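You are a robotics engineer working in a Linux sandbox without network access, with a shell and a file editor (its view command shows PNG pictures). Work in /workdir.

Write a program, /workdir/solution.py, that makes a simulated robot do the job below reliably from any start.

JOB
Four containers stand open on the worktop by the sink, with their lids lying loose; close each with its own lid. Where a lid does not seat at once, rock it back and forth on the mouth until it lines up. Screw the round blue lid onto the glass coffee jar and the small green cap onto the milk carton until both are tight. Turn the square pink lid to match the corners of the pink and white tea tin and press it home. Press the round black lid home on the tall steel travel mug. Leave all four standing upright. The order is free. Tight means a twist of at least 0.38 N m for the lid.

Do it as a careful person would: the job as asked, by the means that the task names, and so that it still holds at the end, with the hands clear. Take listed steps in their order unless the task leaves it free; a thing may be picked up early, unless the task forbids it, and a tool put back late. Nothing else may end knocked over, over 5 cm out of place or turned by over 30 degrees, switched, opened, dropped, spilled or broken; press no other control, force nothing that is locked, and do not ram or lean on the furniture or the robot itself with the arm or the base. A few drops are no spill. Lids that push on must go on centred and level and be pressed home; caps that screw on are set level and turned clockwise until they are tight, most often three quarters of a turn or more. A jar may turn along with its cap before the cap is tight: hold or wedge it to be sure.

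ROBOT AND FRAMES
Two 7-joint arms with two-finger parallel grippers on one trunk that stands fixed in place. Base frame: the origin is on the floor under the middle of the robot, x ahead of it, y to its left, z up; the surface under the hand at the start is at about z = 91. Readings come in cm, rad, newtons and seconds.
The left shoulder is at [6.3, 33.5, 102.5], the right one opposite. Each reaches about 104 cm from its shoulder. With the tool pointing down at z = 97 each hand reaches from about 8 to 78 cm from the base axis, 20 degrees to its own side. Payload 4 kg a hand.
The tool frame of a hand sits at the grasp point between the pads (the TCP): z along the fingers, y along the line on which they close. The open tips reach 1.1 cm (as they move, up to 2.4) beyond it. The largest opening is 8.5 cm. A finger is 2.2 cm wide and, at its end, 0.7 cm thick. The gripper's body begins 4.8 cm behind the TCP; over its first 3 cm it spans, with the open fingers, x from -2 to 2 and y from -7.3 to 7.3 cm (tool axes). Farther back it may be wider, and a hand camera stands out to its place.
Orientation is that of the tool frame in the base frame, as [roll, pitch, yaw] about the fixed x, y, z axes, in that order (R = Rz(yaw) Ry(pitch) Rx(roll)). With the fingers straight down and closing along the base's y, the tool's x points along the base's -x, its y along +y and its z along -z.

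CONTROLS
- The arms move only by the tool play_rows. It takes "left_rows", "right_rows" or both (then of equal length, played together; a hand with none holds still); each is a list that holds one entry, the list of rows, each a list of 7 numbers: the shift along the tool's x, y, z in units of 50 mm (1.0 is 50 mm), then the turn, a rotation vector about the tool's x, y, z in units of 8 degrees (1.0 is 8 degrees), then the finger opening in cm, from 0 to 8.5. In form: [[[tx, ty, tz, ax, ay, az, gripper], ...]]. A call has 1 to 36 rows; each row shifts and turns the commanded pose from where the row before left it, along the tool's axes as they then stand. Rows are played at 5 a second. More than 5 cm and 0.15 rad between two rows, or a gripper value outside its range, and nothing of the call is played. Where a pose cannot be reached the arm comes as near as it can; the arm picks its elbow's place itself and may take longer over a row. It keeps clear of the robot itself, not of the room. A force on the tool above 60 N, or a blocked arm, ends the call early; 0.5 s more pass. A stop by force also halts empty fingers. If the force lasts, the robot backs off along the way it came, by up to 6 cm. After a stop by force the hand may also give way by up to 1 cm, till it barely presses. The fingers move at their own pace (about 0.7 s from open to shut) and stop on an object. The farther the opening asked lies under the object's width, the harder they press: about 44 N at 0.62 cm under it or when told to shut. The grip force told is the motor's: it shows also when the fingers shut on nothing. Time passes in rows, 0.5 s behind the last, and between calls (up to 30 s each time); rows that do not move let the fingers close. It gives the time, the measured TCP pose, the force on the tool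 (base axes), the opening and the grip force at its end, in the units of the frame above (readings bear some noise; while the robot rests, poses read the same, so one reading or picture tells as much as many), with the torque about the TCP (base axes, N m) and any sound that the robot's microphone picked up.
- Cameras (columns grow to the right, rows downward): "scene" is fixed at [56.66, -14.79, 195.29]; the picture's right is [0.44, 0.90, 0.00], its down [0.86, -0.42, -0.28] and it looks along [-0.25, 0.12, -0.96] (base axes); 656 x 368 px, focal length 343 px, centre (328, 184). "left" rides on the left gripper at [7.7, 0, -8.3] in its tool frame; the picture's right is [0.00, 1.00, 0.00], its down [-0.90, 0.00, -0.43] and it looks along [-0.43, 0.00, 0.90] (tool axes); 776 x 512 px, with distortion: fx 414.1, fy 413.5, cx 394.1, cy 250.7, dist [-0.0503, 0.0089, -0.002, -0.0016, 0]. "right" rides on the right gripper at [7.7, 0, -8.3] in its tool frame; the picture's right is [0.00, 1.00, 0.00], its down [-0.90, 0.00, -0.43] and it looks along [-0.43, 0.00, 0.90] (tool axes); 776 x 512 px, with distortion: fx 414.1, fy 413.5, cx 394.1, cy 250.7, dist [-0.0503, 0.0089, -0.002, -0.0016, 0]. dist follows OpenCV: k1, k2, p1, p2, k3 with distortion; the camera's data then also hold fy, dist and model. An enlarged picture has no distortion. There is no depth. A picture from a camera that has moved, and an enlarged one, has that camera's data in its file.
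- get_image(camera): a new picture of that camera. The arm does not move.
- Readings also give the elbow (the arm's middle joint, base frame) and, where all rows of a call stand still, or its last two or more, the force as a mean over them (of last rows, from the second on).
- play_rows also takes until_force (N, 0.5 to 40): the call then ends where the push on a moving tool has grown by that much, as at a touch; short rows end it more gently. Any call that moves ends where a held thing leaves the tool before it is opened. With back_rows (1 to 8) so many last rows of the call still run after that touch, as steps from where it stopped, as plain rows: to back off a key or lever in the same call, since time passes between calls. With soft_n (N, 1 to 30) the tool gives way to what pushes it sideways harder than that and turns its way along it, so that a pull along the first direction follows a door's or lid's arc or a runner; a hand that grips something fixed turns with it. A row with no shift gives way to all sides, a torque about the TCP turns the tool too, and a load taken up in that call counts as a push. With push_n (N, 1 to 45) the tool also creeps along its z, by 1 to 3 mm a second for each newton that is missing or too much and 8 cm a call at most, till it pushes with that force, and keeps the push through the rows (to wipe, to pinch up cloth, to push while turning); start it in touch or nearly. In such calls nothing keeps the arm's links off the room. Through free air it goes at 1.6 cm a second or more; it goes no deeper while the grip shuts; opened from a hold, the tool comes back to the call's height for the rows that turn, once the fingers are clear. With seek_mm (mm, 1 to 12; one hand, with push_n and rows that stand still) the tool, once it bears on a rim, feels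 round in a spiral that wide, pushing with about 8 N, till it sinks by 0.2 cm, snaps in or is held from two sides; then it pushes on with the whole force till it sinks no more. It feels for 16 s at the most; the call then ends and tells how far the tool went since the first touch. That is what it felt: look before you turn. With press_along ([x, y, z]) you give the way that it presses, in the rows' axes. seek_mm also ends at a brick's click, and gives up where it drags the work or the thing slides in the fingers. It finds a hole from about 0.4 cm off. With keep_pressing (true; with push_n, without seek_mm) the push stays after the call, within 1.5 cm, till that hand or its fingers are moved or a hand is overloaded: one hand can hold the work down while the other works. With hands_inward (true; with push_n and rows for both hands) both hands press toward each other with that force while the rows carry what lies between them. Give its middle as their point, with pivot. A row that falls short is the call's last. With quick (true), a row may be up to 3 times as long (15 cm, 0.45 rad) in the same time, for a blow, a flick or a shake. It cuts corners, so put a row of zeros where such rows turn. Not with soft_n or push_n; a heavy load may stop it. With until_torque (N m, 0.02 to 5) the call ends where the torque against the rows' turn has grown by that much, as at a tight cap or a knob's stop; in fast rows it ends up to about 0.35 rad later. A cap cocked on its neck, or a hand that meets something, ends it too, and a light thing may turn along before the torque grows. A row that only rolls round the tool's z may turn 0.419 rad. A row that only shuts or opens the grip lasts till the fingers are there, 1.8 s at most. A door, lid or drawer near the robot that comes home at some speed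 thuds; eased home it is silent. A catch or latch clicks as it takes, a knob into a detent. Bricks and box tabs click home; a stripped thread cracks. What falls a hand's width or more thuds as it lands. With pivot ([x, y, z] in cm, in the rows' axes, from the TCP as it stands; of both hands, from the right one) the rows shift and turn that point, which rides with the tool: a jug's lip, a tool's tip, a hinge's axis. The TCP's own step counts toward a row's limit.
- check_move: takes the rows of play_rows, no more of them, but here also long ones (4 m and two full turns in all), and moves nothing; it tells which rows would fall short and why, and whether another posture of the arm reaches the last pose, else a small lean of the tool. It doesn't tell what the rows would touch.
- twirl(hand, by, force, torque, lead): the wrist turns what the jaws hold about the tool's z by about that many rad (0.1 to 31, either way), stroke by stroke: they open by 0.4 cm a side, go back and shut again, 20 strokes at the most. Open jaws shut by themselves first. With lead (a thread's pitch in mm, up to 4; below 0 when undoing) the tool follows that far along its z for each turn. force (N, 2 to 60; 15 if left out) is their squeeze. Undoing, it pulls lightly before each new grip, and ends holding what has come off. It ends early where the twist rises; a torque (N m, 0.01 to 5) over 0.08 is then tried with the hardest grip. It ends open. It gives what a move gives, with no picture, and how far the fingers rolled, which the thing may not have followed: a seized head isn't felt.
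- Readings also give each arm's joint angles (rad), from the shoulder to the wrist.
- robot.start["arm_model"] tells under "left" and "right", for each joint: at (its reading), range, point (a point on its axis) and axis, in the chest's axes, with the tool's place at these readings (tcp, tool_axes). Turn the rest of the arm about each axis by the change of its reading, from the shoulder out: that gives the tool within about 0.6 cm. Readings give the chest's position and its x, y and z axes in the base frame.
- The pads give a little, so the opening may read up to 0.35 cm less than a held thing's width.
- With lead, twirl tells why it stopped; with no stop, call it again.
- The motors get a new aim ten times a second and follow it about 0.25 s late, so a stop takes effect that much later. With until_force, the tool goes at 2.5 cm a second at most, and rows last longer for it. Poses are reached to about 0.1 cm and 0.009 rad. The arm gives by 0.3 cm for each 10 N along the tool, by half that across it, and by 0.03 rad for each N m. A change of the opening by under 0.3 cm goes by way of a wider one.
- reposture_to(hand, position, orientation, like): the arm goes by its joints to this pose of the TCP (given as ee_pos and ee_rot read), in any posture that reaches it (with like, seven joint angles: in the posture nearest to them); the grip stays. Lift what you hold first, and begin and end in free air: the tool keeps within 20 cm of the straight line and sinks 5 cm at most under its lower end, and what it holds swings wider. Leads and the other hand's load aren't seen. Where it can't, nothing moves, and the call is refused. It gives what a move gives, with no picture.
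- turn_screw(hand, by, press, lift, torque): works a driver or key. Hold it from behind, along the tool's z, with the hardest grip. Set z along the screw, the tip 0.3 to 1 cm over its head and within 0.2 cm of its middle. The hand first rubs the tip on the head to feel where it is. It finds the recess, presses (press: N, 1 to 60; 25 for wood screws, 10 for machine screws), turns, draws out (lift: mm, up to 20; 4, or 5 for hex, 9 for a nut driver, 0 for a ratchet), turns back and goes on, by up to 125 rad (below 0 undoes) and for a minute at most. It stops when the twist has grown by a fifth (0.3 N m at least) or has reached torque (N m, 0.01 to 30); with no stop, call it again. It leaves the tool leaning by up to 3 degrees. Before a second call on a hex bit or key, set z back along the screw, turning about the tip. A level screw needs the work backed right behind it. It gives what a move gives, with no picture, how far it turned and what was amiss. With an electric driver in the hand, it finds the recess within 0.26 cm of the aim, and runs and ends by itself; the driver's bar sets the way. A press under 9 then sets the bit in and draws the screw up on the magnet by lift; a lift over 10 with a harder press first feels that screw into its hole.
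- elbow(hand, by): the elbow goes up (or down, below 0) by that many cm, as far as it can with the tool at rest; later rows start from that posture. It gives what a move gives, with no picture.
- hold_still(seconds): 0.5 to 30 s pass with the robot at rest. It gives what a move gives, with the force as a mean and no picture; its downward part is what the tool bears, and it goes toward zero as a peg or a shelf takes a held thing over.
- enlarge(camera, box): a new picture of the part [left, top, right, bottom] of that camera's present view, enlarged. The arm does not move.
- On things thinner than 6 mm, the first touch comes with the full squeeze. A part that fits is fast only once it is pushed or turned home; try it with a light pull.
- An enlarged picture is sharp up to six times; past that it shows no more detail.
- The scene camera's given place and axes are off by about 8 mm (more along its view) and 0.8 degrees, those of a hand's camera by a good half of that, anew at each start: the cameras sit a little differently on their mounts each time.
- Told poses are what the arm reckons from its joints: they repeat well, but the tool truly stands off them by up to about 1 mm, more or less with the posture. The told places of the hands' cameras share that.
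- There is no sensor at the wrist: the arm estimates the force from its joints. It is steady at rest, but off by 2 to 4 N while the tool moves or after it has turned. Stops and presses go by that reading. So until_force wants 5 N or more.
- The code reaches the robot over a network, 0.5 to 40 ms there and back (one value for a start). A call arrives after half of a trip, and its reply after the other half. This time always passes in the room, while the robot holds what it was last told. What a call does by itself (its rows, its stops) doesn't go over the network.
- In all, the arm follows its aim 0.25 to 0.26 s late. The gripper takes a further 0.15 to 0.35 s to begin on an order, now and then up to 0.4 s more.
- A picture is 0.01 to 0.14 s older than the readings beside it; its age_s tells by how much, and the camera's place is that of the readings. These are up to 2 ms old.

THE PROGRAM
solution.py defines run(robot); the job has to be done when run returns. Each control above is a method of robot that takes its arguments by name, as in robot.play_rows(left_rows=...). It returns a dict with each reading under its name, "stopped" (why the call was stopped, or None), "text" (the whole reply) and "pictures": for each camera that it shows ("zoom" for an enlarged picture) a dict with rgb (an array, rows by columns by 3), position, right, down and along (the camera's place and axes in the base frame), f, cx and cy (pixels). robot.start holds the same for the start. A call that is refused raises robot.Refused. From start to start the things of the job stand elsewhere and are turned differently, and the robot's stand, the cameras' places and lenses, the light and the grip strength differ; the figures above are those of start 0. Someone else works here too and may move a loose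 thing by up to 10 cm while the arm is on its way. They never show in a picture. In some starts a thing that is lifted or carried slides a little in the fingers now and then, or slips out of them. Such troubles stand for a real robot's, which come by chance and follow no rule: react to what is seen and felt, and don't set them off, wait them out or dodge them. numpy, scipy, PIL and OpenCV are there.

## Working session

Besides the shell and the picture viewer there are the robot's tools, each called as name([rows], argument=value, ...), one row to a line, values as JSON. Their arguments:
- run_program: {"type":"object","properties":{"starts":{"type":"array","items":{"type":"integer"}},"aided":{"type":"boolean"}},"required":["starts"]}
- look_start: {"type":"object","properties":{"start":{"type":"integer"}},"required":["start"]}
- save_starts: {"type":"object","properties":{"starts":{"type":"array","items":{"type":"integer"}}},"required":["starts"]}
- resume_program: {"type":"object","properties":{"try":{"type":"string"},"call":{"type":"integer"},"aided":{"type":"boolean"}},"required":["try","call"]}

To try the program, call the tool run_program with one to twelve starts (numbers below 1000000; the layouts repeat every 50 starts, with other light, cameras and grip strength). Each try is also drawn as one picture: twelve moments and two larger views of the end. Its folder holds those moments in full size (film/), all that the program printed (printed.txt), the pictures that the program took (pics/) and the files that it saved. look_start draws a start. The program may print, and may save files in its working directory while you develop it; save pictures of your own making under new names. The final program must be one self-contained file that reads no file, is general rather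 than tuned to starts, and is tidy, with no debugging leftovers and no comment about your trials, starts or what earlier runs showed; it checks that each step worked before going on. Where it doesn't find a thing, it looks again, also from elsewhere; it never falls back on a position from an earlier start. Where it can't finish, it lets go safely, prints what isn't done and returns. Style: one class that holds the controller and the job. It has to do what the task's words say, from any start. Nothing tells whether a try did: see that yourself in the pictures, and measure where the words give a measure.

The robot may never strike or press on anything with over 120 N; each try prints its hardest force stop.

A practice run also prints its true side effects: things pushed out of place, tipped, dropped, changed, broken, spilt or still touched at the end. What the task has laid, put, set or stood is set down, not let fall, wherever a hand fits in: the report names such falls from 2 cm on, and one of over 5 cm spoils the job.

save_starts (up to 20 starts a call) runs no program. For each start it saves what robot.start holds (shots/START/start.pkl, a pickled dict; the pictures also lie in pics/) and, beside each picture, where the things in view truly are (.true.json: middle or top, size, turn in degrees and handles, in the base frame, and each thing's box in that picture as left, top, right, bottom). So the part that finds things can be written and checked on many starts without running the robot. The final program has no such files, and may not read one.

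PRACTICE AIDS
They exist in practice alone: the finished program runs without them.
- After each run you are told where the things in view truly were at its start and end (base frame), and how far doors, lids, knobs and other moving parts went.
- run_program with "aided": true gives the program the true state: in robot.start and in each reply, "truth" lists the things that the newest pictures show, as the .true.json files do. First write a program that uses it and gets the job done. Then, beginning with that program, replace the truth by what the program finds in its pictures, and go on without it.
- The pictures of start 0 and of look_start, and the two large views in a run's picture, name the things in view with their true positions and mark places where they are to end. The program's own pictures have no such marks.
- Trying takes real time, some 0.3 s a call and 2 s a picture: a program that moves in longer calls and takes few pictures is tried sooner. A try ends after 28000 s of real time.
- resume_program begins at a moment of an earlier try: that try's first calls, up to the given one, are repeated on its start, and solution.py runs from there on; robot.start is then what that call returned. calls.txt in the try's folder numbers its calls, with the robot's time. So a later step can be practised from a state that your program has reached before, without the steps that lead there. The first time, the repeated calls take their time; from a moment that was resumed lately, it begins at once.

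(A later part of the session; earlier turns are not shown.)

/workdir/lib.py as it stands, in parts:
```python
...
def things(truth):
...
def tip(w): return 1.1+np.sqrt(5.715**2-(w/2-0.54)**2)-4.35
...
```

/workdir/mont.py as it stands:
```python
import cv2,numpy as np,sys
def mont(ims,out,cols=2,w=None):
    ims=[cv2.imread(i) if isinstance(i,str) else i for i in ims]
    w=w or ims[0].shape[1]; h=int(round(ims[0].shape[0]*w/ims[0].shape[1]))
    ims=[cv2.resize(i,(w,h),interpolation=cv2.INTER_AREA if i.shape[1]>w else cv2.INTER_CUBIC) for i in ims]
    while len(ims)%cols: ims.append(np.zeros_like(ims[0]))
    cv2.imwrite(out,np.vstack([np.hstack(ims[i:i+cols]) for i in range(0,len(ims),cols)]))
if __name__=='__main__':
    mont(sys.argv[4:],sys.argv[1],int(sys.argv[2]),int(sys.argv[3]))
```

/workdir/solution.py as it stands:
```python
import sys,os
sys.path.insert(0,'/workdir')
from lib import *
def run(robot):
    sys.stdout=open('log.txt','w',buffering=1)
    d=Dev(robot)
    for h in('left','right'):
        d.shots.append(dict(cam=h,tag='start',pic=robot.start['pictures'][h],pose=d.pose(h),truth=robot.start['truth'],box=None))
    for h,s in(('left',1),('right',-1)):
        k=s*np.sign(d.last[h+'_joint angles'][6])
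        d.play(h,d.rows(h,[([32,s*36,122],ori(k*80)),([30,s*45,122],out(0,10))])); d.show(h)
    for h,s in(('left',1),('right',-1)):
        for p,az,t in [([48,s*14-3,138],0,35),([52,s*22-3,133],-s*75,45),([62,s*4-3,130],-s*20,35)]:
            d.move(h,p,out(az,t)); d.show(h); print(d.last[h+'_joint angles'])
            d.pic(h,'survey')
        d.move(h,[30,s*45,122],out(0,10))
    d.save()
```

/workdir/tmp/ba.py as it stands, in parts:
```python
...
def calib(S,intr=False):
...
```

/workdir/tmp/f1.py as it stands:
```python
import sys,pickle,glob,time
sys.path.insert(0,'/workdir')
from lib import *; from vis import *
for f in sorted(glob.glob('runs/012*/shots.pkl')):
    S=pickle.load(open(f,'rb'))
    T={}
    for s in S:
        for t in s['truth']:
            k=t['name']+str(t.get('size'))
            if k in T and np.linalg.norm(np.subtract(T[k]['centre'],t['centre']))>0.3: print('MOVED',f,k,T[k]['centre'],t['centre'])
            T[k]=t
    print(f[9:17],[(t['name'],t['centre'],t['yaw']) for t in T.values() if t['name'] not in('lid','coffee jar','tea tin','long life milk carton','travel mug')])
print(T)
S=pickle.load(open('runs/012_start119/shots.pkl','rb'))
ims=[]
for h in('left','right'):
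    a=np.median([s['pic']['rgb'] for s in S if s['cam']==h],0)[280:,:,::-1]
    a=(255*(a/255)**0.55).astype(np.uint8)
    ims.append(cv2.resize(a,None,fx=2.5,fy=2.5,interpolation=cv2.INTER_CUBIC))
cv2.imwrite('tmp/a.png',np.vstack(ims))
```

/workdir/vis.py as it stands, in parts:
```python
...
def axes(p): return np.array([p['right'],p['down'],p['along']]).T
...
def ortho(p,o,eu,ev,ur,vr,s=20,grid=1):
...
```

View /workdir/tmp/a.png

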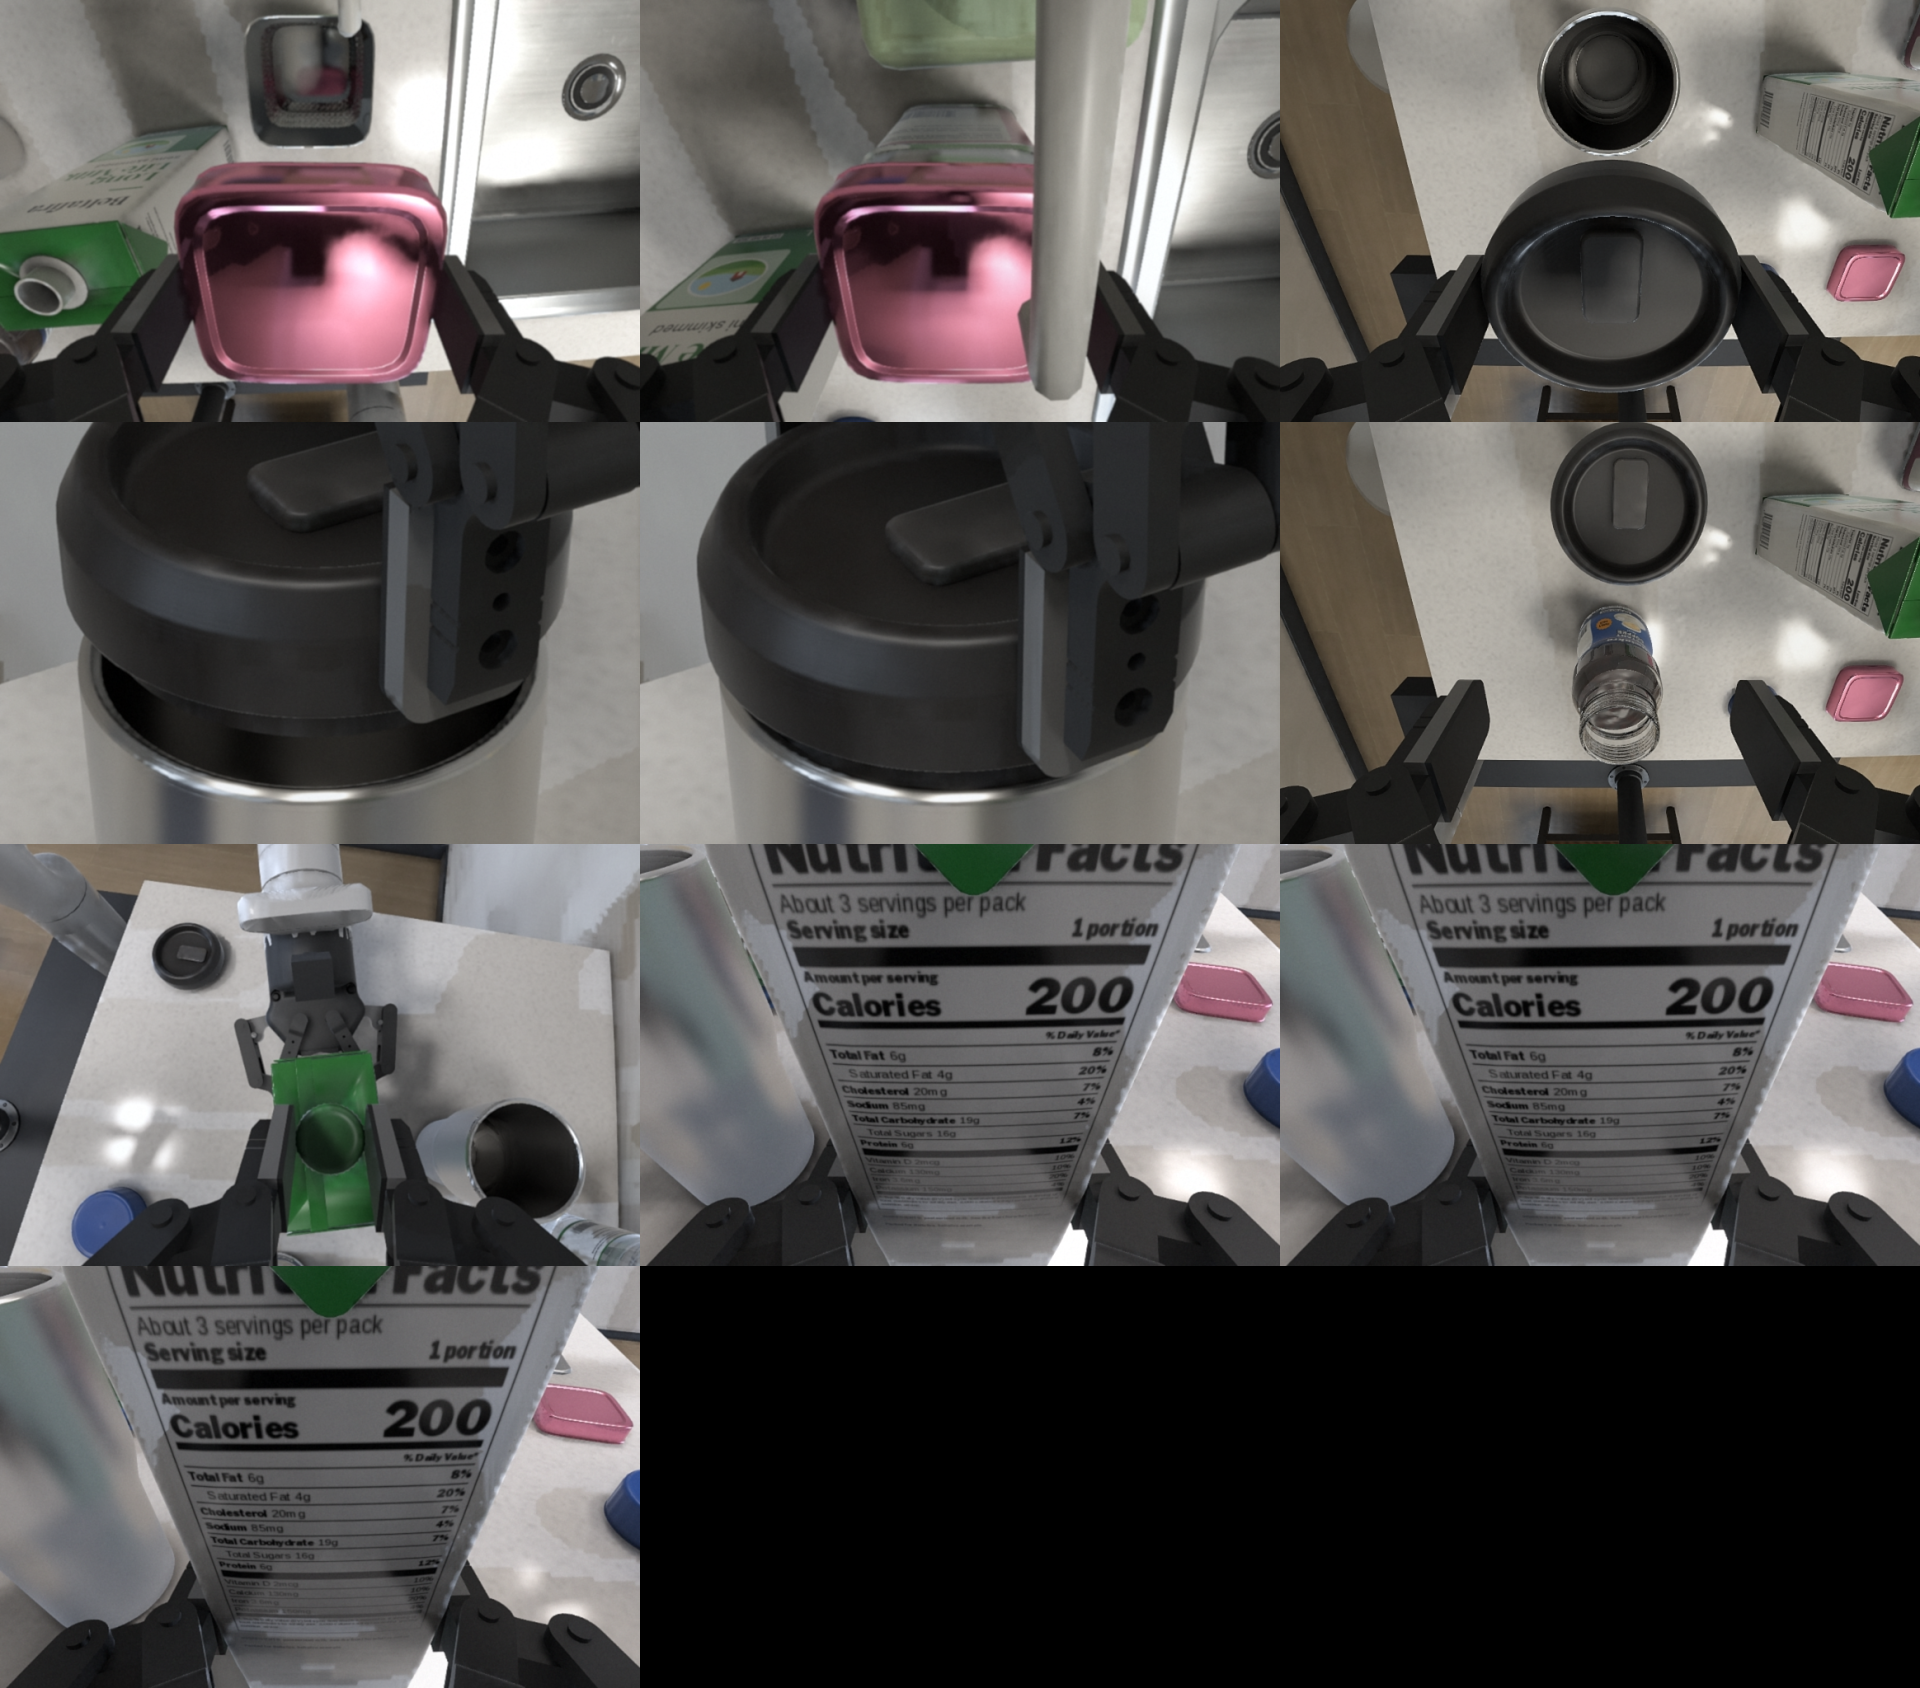

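```bash
cd /workdir && sed -i "s/t\['yaw'\]/t.get('yaw')/" tmp/f1.py && python tmp/f1.py
```

```text
start100 [('washing-up liquid pump', [66.7, -29.2, 109.4], None), ('water bottle', [72.0, -9.2, 101.6], 90.0), ('top left service counter drawer', [42.5, -1.6, 78.7], None), ('sponge', [72.0, -20.2, 92.6], None), ('washing-up liquid', [67.8, -29.2, 98.6], 90.0)]
start101 [('washing-up liquid pump', [76.7, -24.9, 109.4], None), ('water bottle', [82.0, -4.9, 101.6], 90.0), ('washing-up liquid', [77.8, -24.9, 98.6], 90.0), ('sponge', [82.0, -15.9, 92.6], None)]
start102 [('washing-up liquid pump', [80.4, -25.0, 109.4], None), ('water bottle', [85.7, -5.0, 101.6], 90.0), ('washing-up liquid', [81.5, -25.0, 98.6], 90.0)]
start103 [('washing-up liquid pump', [76.7, -25.8, 109.4], None), ('water bottle', [82.0, -5.8, 101.6], 90.0), ('washing-up liquid', [77.8, -25.8, 98.6], 90.0), ('sponge', [82.0, -16.8, 92.6], None)]
start105 [('washing-up liquid pump', [66.7, -24.4, 109.4], None), ('washing-up liquid', [67.8, -24.4, 98.6], 90.0), ('top left service counter drawer', [42.5, 8.4, 78.7], None), ('water bottle', [72.0, -4.4, 101.6], 90.0), ('tap spout', [65.0, -56.1, 118.2], None), ('sponge', [72.0, -15.4, 92.6], None)]
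start106 [('washing-up liquid pump', [71.7, -32.5, 109.4], None), ('water bottle', [77.0, -12.5, 101.6], 90.0), ('washing-up liquid', [72.8, -32.5, 98.6], 90.0), ('sponge', [77.0, -23.5, 92.6], None)]
start108 [('water bottle', [82.0, -13.3, 101.6], 90.0), ('washing-up liquid pump', [76.7, -33.3, 109.4], None), ('washing-up liquid', [77.8, -33.3, 98.6], 90.0)]
start109 [('washing-up liquid pump', [61.7, -25.0, 109.4], None), ('washing-up liquid', [62.8, -25.0, 98.6], 90.0), ('water bottle', [67.0, -5.0, 101.6], 90.0), ('sponge', [67.0, -16.0, 92.6], None), ('tap spout', [65.0, -66.0, 118.2], None)]
start110 [('washing-up liquid pump', [79.1, -25.0, 109.4], None), ('water bottle', [84.4, -5.0, 101.6], 90.0), ('washing-up liquid', [80.2, -25.0, 98.6], 90.0), ('sponge', [84.4, -16.0, 92.6], None)]
start119 [('washing-up liquid pump', [80.7, -20.0, 109.4], None), ('water bottle', [86.0, 0.0, 101.6], 90.0), ('washing-up liquid', [81.8, -20.0, 98.6], 90.0), ('sponge', [86.0, -11.0, 92.6], None)]
{'coffee jar[8.0, 8.0, 16.3]': {'name': 'coffee jar', 'centre': [65.9, -1.1, 99.1], 'size': [8.0, 8.0, 16.3], 'yaw': -178.0, 'tilt': 0, 'foot_top_z': [91.0, 107.3]}, 'tea tin[7.4, 7.4, 11.3]': {'name': 'tea tin', 'centre': [55.0, -23.6, 96.6], 'size': [7.4, 7.4, 11.3], 'yaw': 53.0, 'tilt': 0, 'foot_top_z': [91.0, 102.3]}, 'long life milk carton[9.0, 6.1, 20.3]': {'name': 'long life milk carton', 'centre': [77.2, 25.7, 101.1], 'size': [9.0, 6.1, 20.3], 'yaw': 112.0, 'tilt': 0, 'foot_top_z': [91.0, 111.3]}, 'travel mug[8.0, 7.8, 15.3]': {'name': 'travel mug', 'centre': [64.5, 25.7, 98.6], 'size': [8.0, 7.8, 15.3], 'yaw': -101.0, 'tilt': 0, 'foot_top_z': [91.0, 106.3]}, 'lid[6.6, 6.5, 2.6]': {'name': 'lid', 'centre': [38.0, -9.0, 92.3], 'size': [6.6, 6.5, 2.6], 'yaw': 90.0, 'tilt': 0, 'foot_top_z':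 [91.0, 93.6]}, 'lid[8.2, 8.2, 3.0]': {'name': 'lid', 'centre': [38.0, 21.0, 92.5], 'size': [8.2, 8.2, 3.0], 'yaw': 90.0, 'tilt': 0, 'foot_top_z': [91.0, 94.0]}, 'lid[8.2, 8.2, 1.8]': {'name': 'lid', 'centre': [40.0, -23.0, 91.9], 'size': [8.2, 8.2, 1.8], 'yaw': 90.0, 'tilt': 0, 'foot_top_z': [91.0, 92.8]}, 'lid[2.7, 2.7, 1.1]': {'name': 'lid', 'centre': [38.0, 5.0, 91.5], 'size': [2.7, 2.7, 1.1], 'yaw': 90.0, 'tilt': 0, 'foot_top_z': [91.0, 92.1]}, 'lid[3.2, 3.2, 1.3]': {'name': 'lid', 'centre': [86.0, 0.0, 112.0], 'size': [3.2, 3.2, 1.3], 'yaw': 90.0, 'tilt': 0, 'foot_top_z': [111.3, 112.6]}, 'washing-up liquid pumpNone': {'name': 'washing-up liquid pump', 'centre': [80.7, -20.0, 109.4], 'handles': [[81.8, -20.0, 110.5]], 'moves': 'slides', 'axis': [0.0, 0.0, -1.0], 'now': -0.0, 'shut_open': [0.0, 1.3]}, 'water bottle[6.4, 6.4, 21.3]': {'name': 'water bottle', 'centre': [86.0, 0.0, 101.6], 'size': [6.4, 6.4, 21.3], 'yaw': 90.0, 'tilt': 0, 'foot_top_z': [91.0, 112.3]}, 'washing-up liquid[7.6, 6.4, 15.2]': {'name': 'washing-up liquid', 'centre': [81.8, -20.0, 98.6], 'size': [7.6, 6.4, 15.2], 'yaw': 90.0, 'tilt': 0, 'foot_top_z': [91.0, 106.2]}, 'spongeNone': {'name': 'sponge', 'centre': [86.0, -11.0, 92.6], 'corners': [[83.0, -6.5, 91.3], [83.0, -15.5, 91.3], [89.0, -15.4, 91.3], [89.0, -6.5, 93.9]], 'top_z': 94.2}}
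```

View /workdir/tmp/a.png

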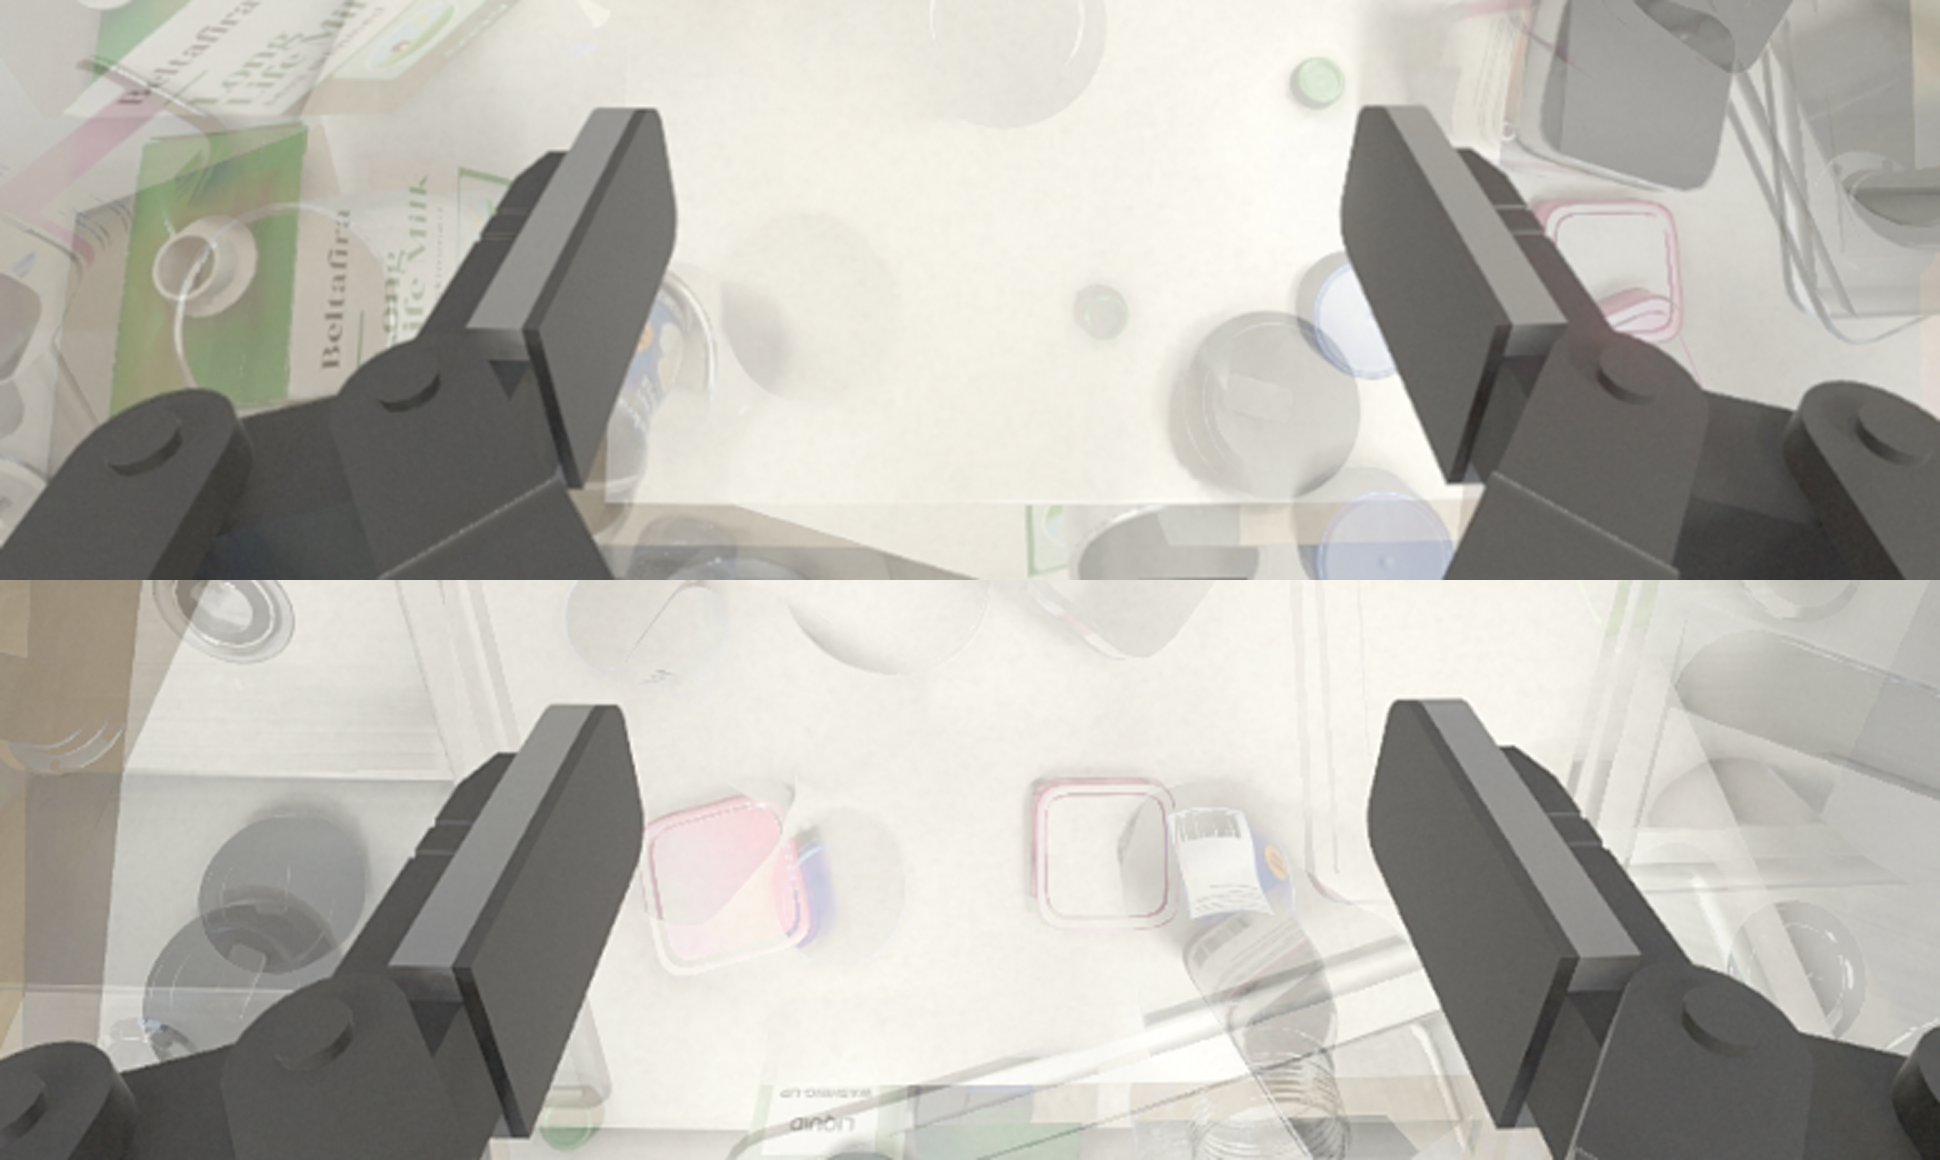

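```bash
cd /workdir && cat > tmp/f2.py <<'E'
import sys,pickle,glob,time
sys.path.insert(0,'/workdir'); sys.path.insert(0,'/workdir/tmp')
from lib import *; from vis import *
from ba import calib
from scipy.optimize import least_squares
from scipy.ndimage import map_coordinates,gaussian_filter1d
np.set_printoptions(precision=3,suppress=True,linewidth=200)
def px(p,v):
    K,D=KD(p); x,y=v[...,0]/v[...,2],v[...,1]/v[...,2]; r=x*x+y*y; k=1+D[0]*r+D[1]*r*r
    return np.stack([K[0,0]*(x*k+2*D[2]*x*y+D[3]*(r+2*x*x))+K[0,2],K[1,1]*(y*k+D[2]*(r+2*y*y)+2*D[3]*x*y)+K[1,2]],-1)
def model(w,g):
    t=tip(w)+g[0]; h=w/2+g[1]; X=1.1+g[2]; L=3.75+g[6]
    E=[((-X,h,t-3.5),(-X,h,t-.5),1,14),((-.7,h,t),(.7,h,t),1,8),((X-.07+g[3],h+.15,t-.07),(X-.07+g[3],h+.6,t-.07),1,4),
       ((X,h+.13+g[4],t-.5),(X,h+.13+g[4],t-3.5),1,8),((X,h+.75+g[5],t-3.5),(X,h+.75+g[5],t-1.4),1,8),((.9,h,t-L),(-.9,h,t-L),-1,8),((X,h+.25,t-L),(X,h+.6,t-L),1,3)]
    P=[];T=[];I=[]
    for s in(1,-1):
        for i,(a,b,pol,n) in enumerate(E):
            a=np.array(a)*[1,s,1];b=np.array(b)*[1,s,1]
            P.append(np.linspace(a,b,n));T.append(np.tile((b-a)/np.linalg.norm(b-a)*s*pol,(n,1)));I+= [i]*n
    return np.vstack(P),np.vstack(T),np.array(I)
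def cam(s,x):
    p,R=s['pose']; c=R.T@(s['pic']['position']-p); C=R.T@axes(s['pic'])
    return c+C@x[:3],C@Rot.from_rotvec(np.radians(x[3:6])).as_matrix()
def pr(s,x,P):
    c,C=cam(s,x); return px(s['pic'],(P-c)@C)
def measure(s,img,x,g,rad,sig):
    P,T,I=model(8.52,g); u=pr(s,x,P); t=pr(s,x,P+.01*T)-u; t/=np.linalg.norm(t,axis=1)[:,None]; n=np.c_[t[:,1],-t[:,0]]
    o=np.arange(-rad-3,rad+3.01,.25)
    q=u[:,None,None]+n[:,None,None]*o[None,:,None,None]+t[:,None,None]*np.arange(-2,3)[None,None,:,None]
    v=map_coordinates(img,[q[...,1],q[...,0]],order=1,mode='nearest').mean(2)
    d=gaussian_filter1d(v,sig*4,order=1,axis=1); d2=d*(abs(o)<=rad)
    k=d2.argmax(1).clip(1,len(o)-2); a=np.arange(len(k))
    off=o[k]+.125*((d[a,k-1]-d[a,k+1])/(d[a,k-1]-2*d[a,k]+d[a,k+1]-1e-9)).clip(-1,1)
    return u+n*off[:,None],n,d[a,k]*4,I
def fcal(s,img,g):
    x=np.zeros(6)
    P,T,I=model(8.52,g); u=pr(s,x,P); t=pr(s,x,P+.01*T)-u; t/=np.linalg.norm(t,axis=1)[:,None]; n=np.c_[t[:,1],-t[:,0]]
    b=cv2.GaussianBlur(np.log(img+20),(0,0),2); gx=cv2.Sobel(b,-1,1,0); gy=cv2.Sobel(b,-1,0,1)
    G=np.mgrid[-1.5:1.5:.08,-1.5:1.5:.08,-1.8:1.8:.2].reshape(3,-1).T
    c,C=cam(s,x); uu=px(s['pic'],((P-c)@C)[None]-G[:,None]).round().astype(int)
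    yy=uu[...,1].clip(0,511);xx=uu[...,0].clip(0,775)
    sc=(gx[yy,xx]*n[:,0]+gy[yy,xx]*n[:,1]).sum(1); x[:3]=G[sc.argmax()]
    for rad in(5,3,2,2):
        m,n,st,I=measure(s,img,x,g,rad,1.0); w=np.clip(st/5,0,1)
        x=least_squares(lambda x:np.r_[w*((pr(s,x,P)-m)*n).sum(1),.1*x],x,loss='cauchy',f_scale=.5).x
    return x,(m,n,w,I)
if __name__=='__main__':
    D=[]
    for f in sorted(glob.glob('runs/012*/shots.pkl')):
        S=pickle.load(open(f,'rb')); xb=calib(S)[0]
        for k,h in enumerate(('left','right')):
            ss=[s for s in S if s['cam']==h]
            img=np.mean([s['pic']['rgb'].mean(2) for s in ss],0)
            D.append((ss[1],img,xb[k]))
    g=np.zeros(7)
    for it in range(3):
        R=[fcal(s,img,g) for s,img,_ in D]
        def res(z):
            g=z[:7]; P=model(8.52,g)[0]; o=[g]
            for (s,img,xb),(x,(m,n,w,I)),x in zip(D,R,z[7:].reshape(-1,6)):
                o+= [w*((pr(s,x,P)-m)*n).sum(1),(x-xb)*[3,3,1,3,3,3]]
            return np.concatenate(o)
        z=least_squares(res,np.r_[g,np.concatenate([r[0] for r in R])],loss='cauchy',f_scale=.5,max_nfev=15).x; g=z[:7]; print('g',g)
    R=[fcal(s,img,g) for s,img,_ in D]; E=[]
    for (s,img,xb),(x,(m,n,w,I)) in zip(D,R):
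        r=((pr(s,x,model(8.52,g)[0])-m)*n).sum(1); E.append(x-xb)
        print(x,x-xb,np.array([np.sqrt(np.mean(r[I==i]**2)) for i in range(7)]))
    print(np.mean(E,0),np.std(E,0)); print(np.mean([r[0] for r in R],0),np.std([r[0] for r in R],0)); print(cam(D[0][0],np.zeros(6)))
E
time python tmp/f2.py
```

```text
g [ 0.099  0.068  0.007 -0.034  0.028 -0.029  0.039]
g [ 0.084  0.066  0.006 -0.116  0.028 -0.075  0.038]
g [ 0.089  0.062  0.006 -0.127  0.026 -0.077  0.034]
[ 0.357 -0.553 -0.343 -0.022 -0.207  0.352] [ 0.097  0.075  0.194  0.038 -0.086 -0.095] [0.121 0.095 0.203 0.103 0.048 0.476 0.075]
[ 0.12  -0.076  0.239 -0.053  0.071  0.161] [-0.194 -0.023  0.04  -0.063  0.176 -0.228] [0.171 0.105 0.347 0.158 0.064 0.672 0.091]
[-0.168 -0.294 -0.999  0.189 -0.095  0.112] [-0.31   0.174  0.113  0.423  0.216 -0.065] [0.101 0.136 0.237 0.097 0.042 0.678 0.059]
[-0.276 -0.533  0.46   0.095  0.056 -0.07 ] [-0.273  0.121  0.189  0.41   0.086 -0.151] [0.51  0.173 0.266 0.058 0.073 0.878 0.108]
[ 0.453  0.017 -0.591  0.171  0.414  0.077] [-0.001 -0.109 -0.328 -0.057  0.108 -0.043] [0.075 0.06  0.152 0.064 0.046 0.473 0.102]
[ 0.045 -0.002 -0.665 -0.226 -0.398  0.353] [-0.03  -0.172 -0.304 -0.12   0.145 -0.131] [0.067 0.109 0.156 0.11  0.048 0.666 0.084]
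[-0.166 -0.245 -0.3   -0.125 -0.025  0.339] [-0.1    0.129 -0.165  0.049  0.011 -0.033] [0.08  0.106 0.203 0.038 0.033 0.665 0.069]
[ 0.155 -0.093 -0.657 -0.539  0.442  0.175] [ 0.016 -0.157 -0.235 -0.338 -0.024 -0.034] [0.095 0.122 0.221 0.067 0.059 0.483 0.137]
[ 0.152 -0.583  0.056  0.245  0.061  0.117] [0.038 0.155 0.309 0.274 0.197 0.432] [0.056 0.067 0.146 0.052 0.054 0.378 0.128]
[ 0.108 -0.122 -0.302 -0.482 -0.246 -0.804] [-0.266 -0.399  0.393 -0.504  0.1    0.637] [0.148 0.117 0.199 0.213 0.064 0.483 0.146]
[-0.054 -0.067  0.066 -0.088 -0.206  0.057] [-0.016  0.054 -0.081  0.07   0.059  0.353] [0.055 0.067 0.377 0.08  0.045 0.669 0.102]
[-0.134 -0.091 -0.401 -0.144  0.777  0.371] [-0.004  0.248 -0.253  0.409  0.094  0.07 ] [0.154 0.076 0.281 0.105 0.074 0.669 0.11 ]
[-0.239 -0.583 -0.778  0.301  0.266 -0.128] [ 0.158 -0.37  -0.26  -0.019 -0.076 -0.091] [0.198 0.132 0.18  0.178 0.062 0.719 0.109]
[-0.029 -0.415  0.362 -0.191  0.307  0.102] [-0.138 -0.402 -0.424 -0.084  0.068  0.031] [0.109 0.132 0.186 0.107 0.041 0.72  0.095]
[-0.027 -0.416  0.032 -0.519  0.547 -0.2  ] [ 0.26  -0.034  0.2    0.06  -0.094 -0.114] [0.125 0.156 0.167 0.225 0.042 0.479 0.049]
[ 0.087 -0.37  -0.007  0.286  0.454  0.267] [-0.235  0.039  0.312  0.237  0.285 -0.186] [0.145 0.11  0.123 0.14  0.05  0.667 0.096]
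[-0.101  0.237 -0.081 -0.281  0.278  0.001] [ 0.031 -0.037  0.069 -0.141  0.02  -0.112] [0.116 0.058 0.206 0.093 0.077 0.09  0.085]
[-0.548 -0.201 -1.127 -0.157  0.017 -0.396] [ 0.009 -0.095 -0.01  -0.061  0.153 -0.015] [0.079 0.175 0.114 0.083 0.056 0.478 0.129]
[-0.417 -0.172 -1.196  0.1   -0.077  0.055] [-0.176 -0.002 -0.009 -0.012 -0.044 -0.207] [0.051 0.094 0.143 0.04  0.06  0.48  0.087]
[-0.416 -0.127 -0.089 -0.356  0.18   0.203] [-0.219  0.061  0.109  0.045  0.05  -0.132] [0.144 0.126 0.13  0.13  0.049 0.111 0.108]
[-0.068 -0.037 -0.007  0.031  0.072 -0.006] [0.151 0.183 0.234 0.23  0.103 0.219]
[-0.055 -0.234 -0.316 -0.09   0.131  0.057] [0.247 0.222 0.47  0.256 0.295 0.275]
(array([ 7.797, -0.012, -8.282]), array([[-0.   , -0.903, -0.43 ],
       [ 1.   , -0.   , -0.   ],
       [ 0.   , -0.43 ,  0.903]]))
real	0m25.751s
user	0m28.887s
sys	0m4.212s
```

```bash
cd /workdir && cat > tmp/f3.py <<'E'
import sys,pickle,glob,time
sys.path.insert(0,'/workdir'); sys.path.insert(0,'/workdir/tmp')
from f2 import *
from ba import calib
g0=np.array([0.089,0.062,0.006,-0.127,0.026,-0.077,0.034])
def lidpos(s,x,t,col):
    p=s['pic']; C=axes(p); c=p['position']+C@x[:3]; C=C@Rot.from_rotvec(np.radians(x[3:6])).as_matrix()
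    a=np.linspace(0,2*np.pi,64,endpoint=False); r,h=(3.28,2.6) if col==2 else (1.35,1.1)
    P=np.vstack([np.c_[rr*np.cos(a),rr*np.sin(a),0*a+91+z] for rr,z in((r,0),(r,h-.15),(r-.15,h))])
    im=p['rgb'].astype(float); img=im[...,0]-im[...,col]
    z=np.array(t['centre'][:2]+[0.]); f=lambda z,P:px(p,(P+[z[0],z[1],0]-c)@C)
    u=f(z,P)
    if u.min()<12 or u[:,0].max()>764 or u[:,1].max()>500 or ((np.array(t['centre'])-c)@C)[2]<0: return
    for rad in(8,3,2):
        u=f(z,P); i=cv2.convexHull(u.astype(np.float32),returnPoints=False)[:,0]; u=u[i]; tt=np.roll(u,-1,0)-np.roll(u,1,0); tt/=np.linalg.norm(tt,axis=1)[:,None]; n=np.c_[tt[:,1],-tt[:,0]]
        o=np.arange(-rad-3,rad+3.01,.125); q=u[:,None]+n[:,None]*o[None,:,None]
        d=gaussian_filter1d(map_coordinates(img,[q[...,1],q[...,0]],order=1),8,order=1,axis=1)*(abs(o)<=rad); m=u+n*o[d.argmax(1)][:,None]
        o=least_squares(lambda z:((f(z,P[i])-m)*n).sum(1)+z[2],z,loss='cauchy',f_scale=.4); z=o.x
    if np.mean(abs(o.fun)<.7)<.85: return
    return z-np.r_[t['centre'][:2],0]
A={k:[] for k in('none','ba','f','f0','mix')}
for f in sorted(glob.glob('runs/012*/shots.pkl')):
    S=pickle.load(open(f,'rb')); xb=calib(S)[0]
    T={}
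    for s in S: T.update(things(s['truth']))
    for k,h in enumerate(('left','right')):
        ss=[s for s in S if s['cam']==h]
        img=np.mean([s['pic']['rgb'].mean(2) for s in ss],0)
        xf=fcal(ss[0],img,g0)[0]; xf0=fcal(ss[0],img,g0*[0,0,1,1,1,1,0])[0]
        for j,s in enumerate(ss):
            for n,col in(('blue',2),('green',1)):
                e=[lidpos(s,x,T[n],col) for x in(np.zeros(6),xb[k],xf,xf0,(xf+xb[k])/2)]
                if all(a is not None for a in e):
                    for kk,a in zip(A,e): A[kk].append(np.r_[a,j])
                    if n=='blue': print(f[14:17],h,j,n,*e[:4])
for k,v in A.items():
    v=np.array(v); print(k,len(v),np.sqrt((v**2).mean(0))[:3],v[v[:,3]==0].mean(0),v[v[:,3]==1].mean(0))
E
time python tmp/f3.py
```

```text
100 left 2 blue [ 0.256  0.462 -0.852] [-0.139 -0.071 -0.593] [ 0.071 -0.3   -0.651] [ 0.084 -0.326 -0.66 ]
100 right 0 blue [-0.15  -0.06  -1.261] [-0.092  0.235 -1.475] [-0.161 -0.123 -1.515] [-0.136 -0.125 -1.524]
101 left 0 blue [ 0.269  0.565 -1.875] [-0.325 -0.016 -1.057] [-0.041  0.015 -1.141] [-0.016  0.029 -1.178]
101 left 2 blue [-0.067  0.154 -1.282] [-0.216 -0.163 -0.814] [-0.275 -0.013 -0.85 ] [-0.228 -0.005 -0.887]
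101 right 0 blue [ 0.078  0.024 -0.54 ] [-0.321 -0.101 -0.997] [-0.151  0.011 -1.072] [-0.139  0.02  -1.101]
101 right 2 blue [-0.322 -0.584 -0.652] [-0.218 -0.173 -0.693] [ 0.046 -0.418 -0.871] [ 0.099 -0.41  -0.919]
102 left 0 blue [ 0.216 -0.252 -1.167] [ 0.088  0.378 -1.108] [-0.036 -0.001 -0.884] [ 0.003  0.033 -0.929]
102 left 2 blue [ 1.019  0.634 -1.115] [ 0.134  0.246 -0.902] [ 0.229  0.086 -0.738] [ 0.237  0.075 -0.749]
102 right 0 blue [-0.364  0.491 -1.787] [-0.169  0.256 -1.42 ] [-0.108  0.017 -1.184] [-0.084  0.012 -1.22 ]
103 left 0 blue [ 0.516  0.023 -0.994] [ 0.099  0.011 -1.038] [-0.138 -0.003 -0.912] [-0.106  0.027 -0.961]
103 left 2 blue [ 0.172 -0.04  -0.901] [ 0.215 -0.111 -0.844] [ 0.18  -0.458 -0.72 ] [ 0.186 -0.484 -0.74 ]
103 right 0 blue [ 0.095 -0.644 -1.55 ] [ 0.26  -0.055 -1.131] [-0.02  -0.005 -1.03 ] [ 0.03  -0.008 -1.05 ]
105 left 2 blue [-0.145  0.534 -0.733] [-0.16  -0.404 -0.482] [-0.086  0.103 -0.716] [-0.038  0.093 -0.754]
105 right 2 blue [ 0.149  0.649 -1.299] [-0.281 -0.36  -1.031] [-0.085 -0.392 -1.246] [-0.003 -0.423 -1.32 ]
106 left 0 blue [ 0.036  0.287 -1.144] [ 0.158  0.025 -1.122] [-0.181  0.15  -1.041] [-0.138  0.165 -1.067]
106 left 2 blue [-0.358 -0.151 -0.73 ] [ 0.123 -0.097 -0.866] [ 0.049 -0.152 -0.857] [ 0.07  -0.149 -0.875]
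106 right 0 blue [ 0.053 -0.425 -1.727] [ 0.094 -0.026 -1.621] [-0.153 -0.009 -1.39 ] [-0.132 -0.026 -1.424]
108 left 0 blue [ 0.52   0.515 -1.527] [ 0.013  0.224 -1.373] [-0.141 -0.014 -1.163] [-0.128  0.025 -1.229]
108 left 2 blue [-0.078  0.895 -1.464] [-0.179  0.098 -1.061] [-0.077 -0.113 -0.944] [-0.074 -0.168 -0.944]
108 right 0 blue [-0.302 -0.265 -0.732] [-0.136 -0.067 -1.37 ] [-0.168 -0.083 -1.052] [-0.156 -0.086 -1.091]
109 left 2 blue [ 0.298  0.052 -0.675] [-0.294  0.01  -0.49 ] [-0.045  0.118 -0.637] [-0.     0.148 -0.677]
109 right 0 blue [ 0.15  -0.406 -1.323] [-0.363  0.142 -1.195] [-0.104  0.008 -1.35 ] [-0.076  0.011 -1.366]
110 left 0 blue [-0.319  0.166 -0.856] [ 0.     0.128 -0.725] [-0.06   0.025 -0.78 ] [-0.006  0.051 -0.79 ]
110 left 2 blue [ 0.243 -0.384 -0.571] [-0.052  0.033 -0.547] [ 0.126  0.049 -0.577] [ 0.144  0.085 -0.609]
110 right 0 blue [ 0.177  0.635 -1.747] [ 0.001  0.173 -0.916] [ 0.038 -0.03  -0.865] [ 0.076 -0.043 -0.923]
119 left 0 blue [ 0.423  0.781 -1.687] [-0.111 -0.12  -0.833] [ 0.025 -0.003 -0.811] [ 0.045  0.022 -0.867]
119 left 2 blue [ 0.033  0.141 -1.253] [-0.095 -0.217 -0.677] [-0.253 -0.272 -0.652] [-0.212 -0.256 -0.69 ]
119 right 0 blue [-0.224 -0.17  -1.152] [-0.152 -0.22  -1.005] [-0.127 -0.084 -1.066] [-0.078 -0.085 -1.091]
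none 70 [0.389 0.403 1.218] [ 0.051 -0.016 -1.218  0.   ] [-0.143  0.029 -1.247  1.   ]
ba 70 [0.213 0.181 1.097] [-0.099  0.032 -1.099  0.   ] [-0.096 -0.003 -1.194  1.   ]
f 70 [0.175 0.194 1.082] [-0.104 -0.023 -1.064  0.   ] [-0.077  0.027 -1.175  1.   ]
f0 70 [0.159 0.199 1.102] [-0.074 -0.02  -1.087  0.   ] [-0.018  0.02  -1.197  1.   ]
mix 70 [0.169 0.164 1.088] [-0.102  0.005 -1.081  0.   ] [-0.086  0.012 -1.185  1.   ]
real	0m19.989s
user	0m22.103s
sys	0m2.218s
```

```bash
cd /workdir
python - <<'E'
import pickle,numpy as np
s=pickle.load(open('/workdir/shots/0/start.pkl','rb'))
print(s.keys()); print(s['arm_model']); print(s['chest position'],s['chest axes'])
import sys; sys.path.insert(0,'/workdir')
from vis import *
import glob
ims=[]
for f in sorted(glob.glob('/workdir/runs/012*/shots.pkl'))[:8]:
    S=pickle.load(open(f,'rb'))
    a=ortho(S[2]['pic'],[0,0,91],[0,-1,0],[1,0,0],[-45,0],[10,100],s=4,grid=10)
    b=ortho(S[5]['pic'],[0,0,91],[0,-1,0],[1,0,0],[0,75],[10,100],s=4,grid=10)
    ims.append(np.hstack([a,b]))
cv2.imwrite('/workdir/tmp/a.png',np.vstack([np.hstack(ims[:4]),np.hstack(ims[4:])]))
E
python mont.py tmp/b.png 3 640 shots/{0,2,5,7,9,11,12,14,19}/pics/*scene.png
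```

```text
dict_keys(['stopped', 'text', 'time', 'left_ee_pos', 'left_ee_rot', 'left_force', 'left_wrist_torque', 'left_gripper_width', 'left_finger_force', 'left_joint angles', 'left_elbow', 'right_ee_pos', 'right_ee_rot', 'right_force', 'right_wrist_torque', 'right_gripper_width', 'right_finger_force', 'right_joint angles', 'right_elbow', 'chest position', 'chest axes', 'pictures', 'arm_model'])
{'left': {'at': [0.54716, 0.1672, -0.10036, 1.10183, 0.01728, 1.87309, 2.50053], 'range': [[-3.05433, 3.05433], [-2.19911, 2.19911], [-3.05433, 3.05433], [0.03491, 2.53073], [-3.05433, 3.05433], [-2.04204, 2.04204], [-3.05433, 3.05433]], 'point': [[6.0, 33.0, -12.84], [6.28, 33.46, 0.0], [9.6, 32.18, 20.74], [12.21, 29.85, 41.5], [27.77, 17.44, 47.72], [35.87, 11.38, 50.88], [35.86, 11.36, 34.13]], 'axis': [[0.0, 0.0, -1.0], [0.5203, 0.854, 0.0], [0.1421, -0.0866, 0.9861], [0.6021, 0.7983, -0.0167], [0.7651, -0.5708, 0.298], [0.598, 0.8015, -0.0002], [0.0001, -0.0004, -1.0]], 'slides': [False, False, False, False, False, False, False], 'tcp': [35.86, 11.36, 19.93], 'tool_axes': [[-1.0, 0.0, -0.0001], [0.0, 1.0, -0.0004], [0.0001, -0.0004, -1.0]]}, 'right': {'at': [1.61059, -0.22026, 0.89588, 1.39661, 0.18117, 1.88007, 2.47104], 'range': [[-3.05433, 3.05433], [-2.19911, 2.19911], [-3.05433, 3.05433], [0.03491, 2.53073], [-3.05433, 3.05433], [-2.04204, 2.04204], [-3.05433, 3.05433]], 'point': [[6.0, -33.0, -12.84], [6.54, -32.98, 0.0], [7.36, -37.55, 20.53], [7.12, -41.67, 41.17], [22.25, -28.84, 47.6], [30.14, -22.55, 50.82], [30.13, -22.56, 34.07]], 'axis': [[0.0, 0.0, 1.0], [-0.9992, -0.0399, 0.0], [-0.0087, 0.2183, -0.9758], [-0.6547, 0.7364, 0.1706], [-0.7459, -0.5928, -0.3036], [-0.6219, 0.7831, -0.0011], [0.0, 0.0014, 1.0]], 'slides': [False, False, False, False, False,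 False, False], 'tcp': [30.13, -22.58, 19.87], 'tool_axes': [[-1.0, -0.0006, 0.0], [-0.0006, 1.0, -0.0014], [0.0, -0.0014, -1.0]]}}
[0.01, 0.01, 102.5] [[1.0, 0.0, 0.0], [0.0, 1.0, 0.0], [0.0, 0.0, 1.0]]
```

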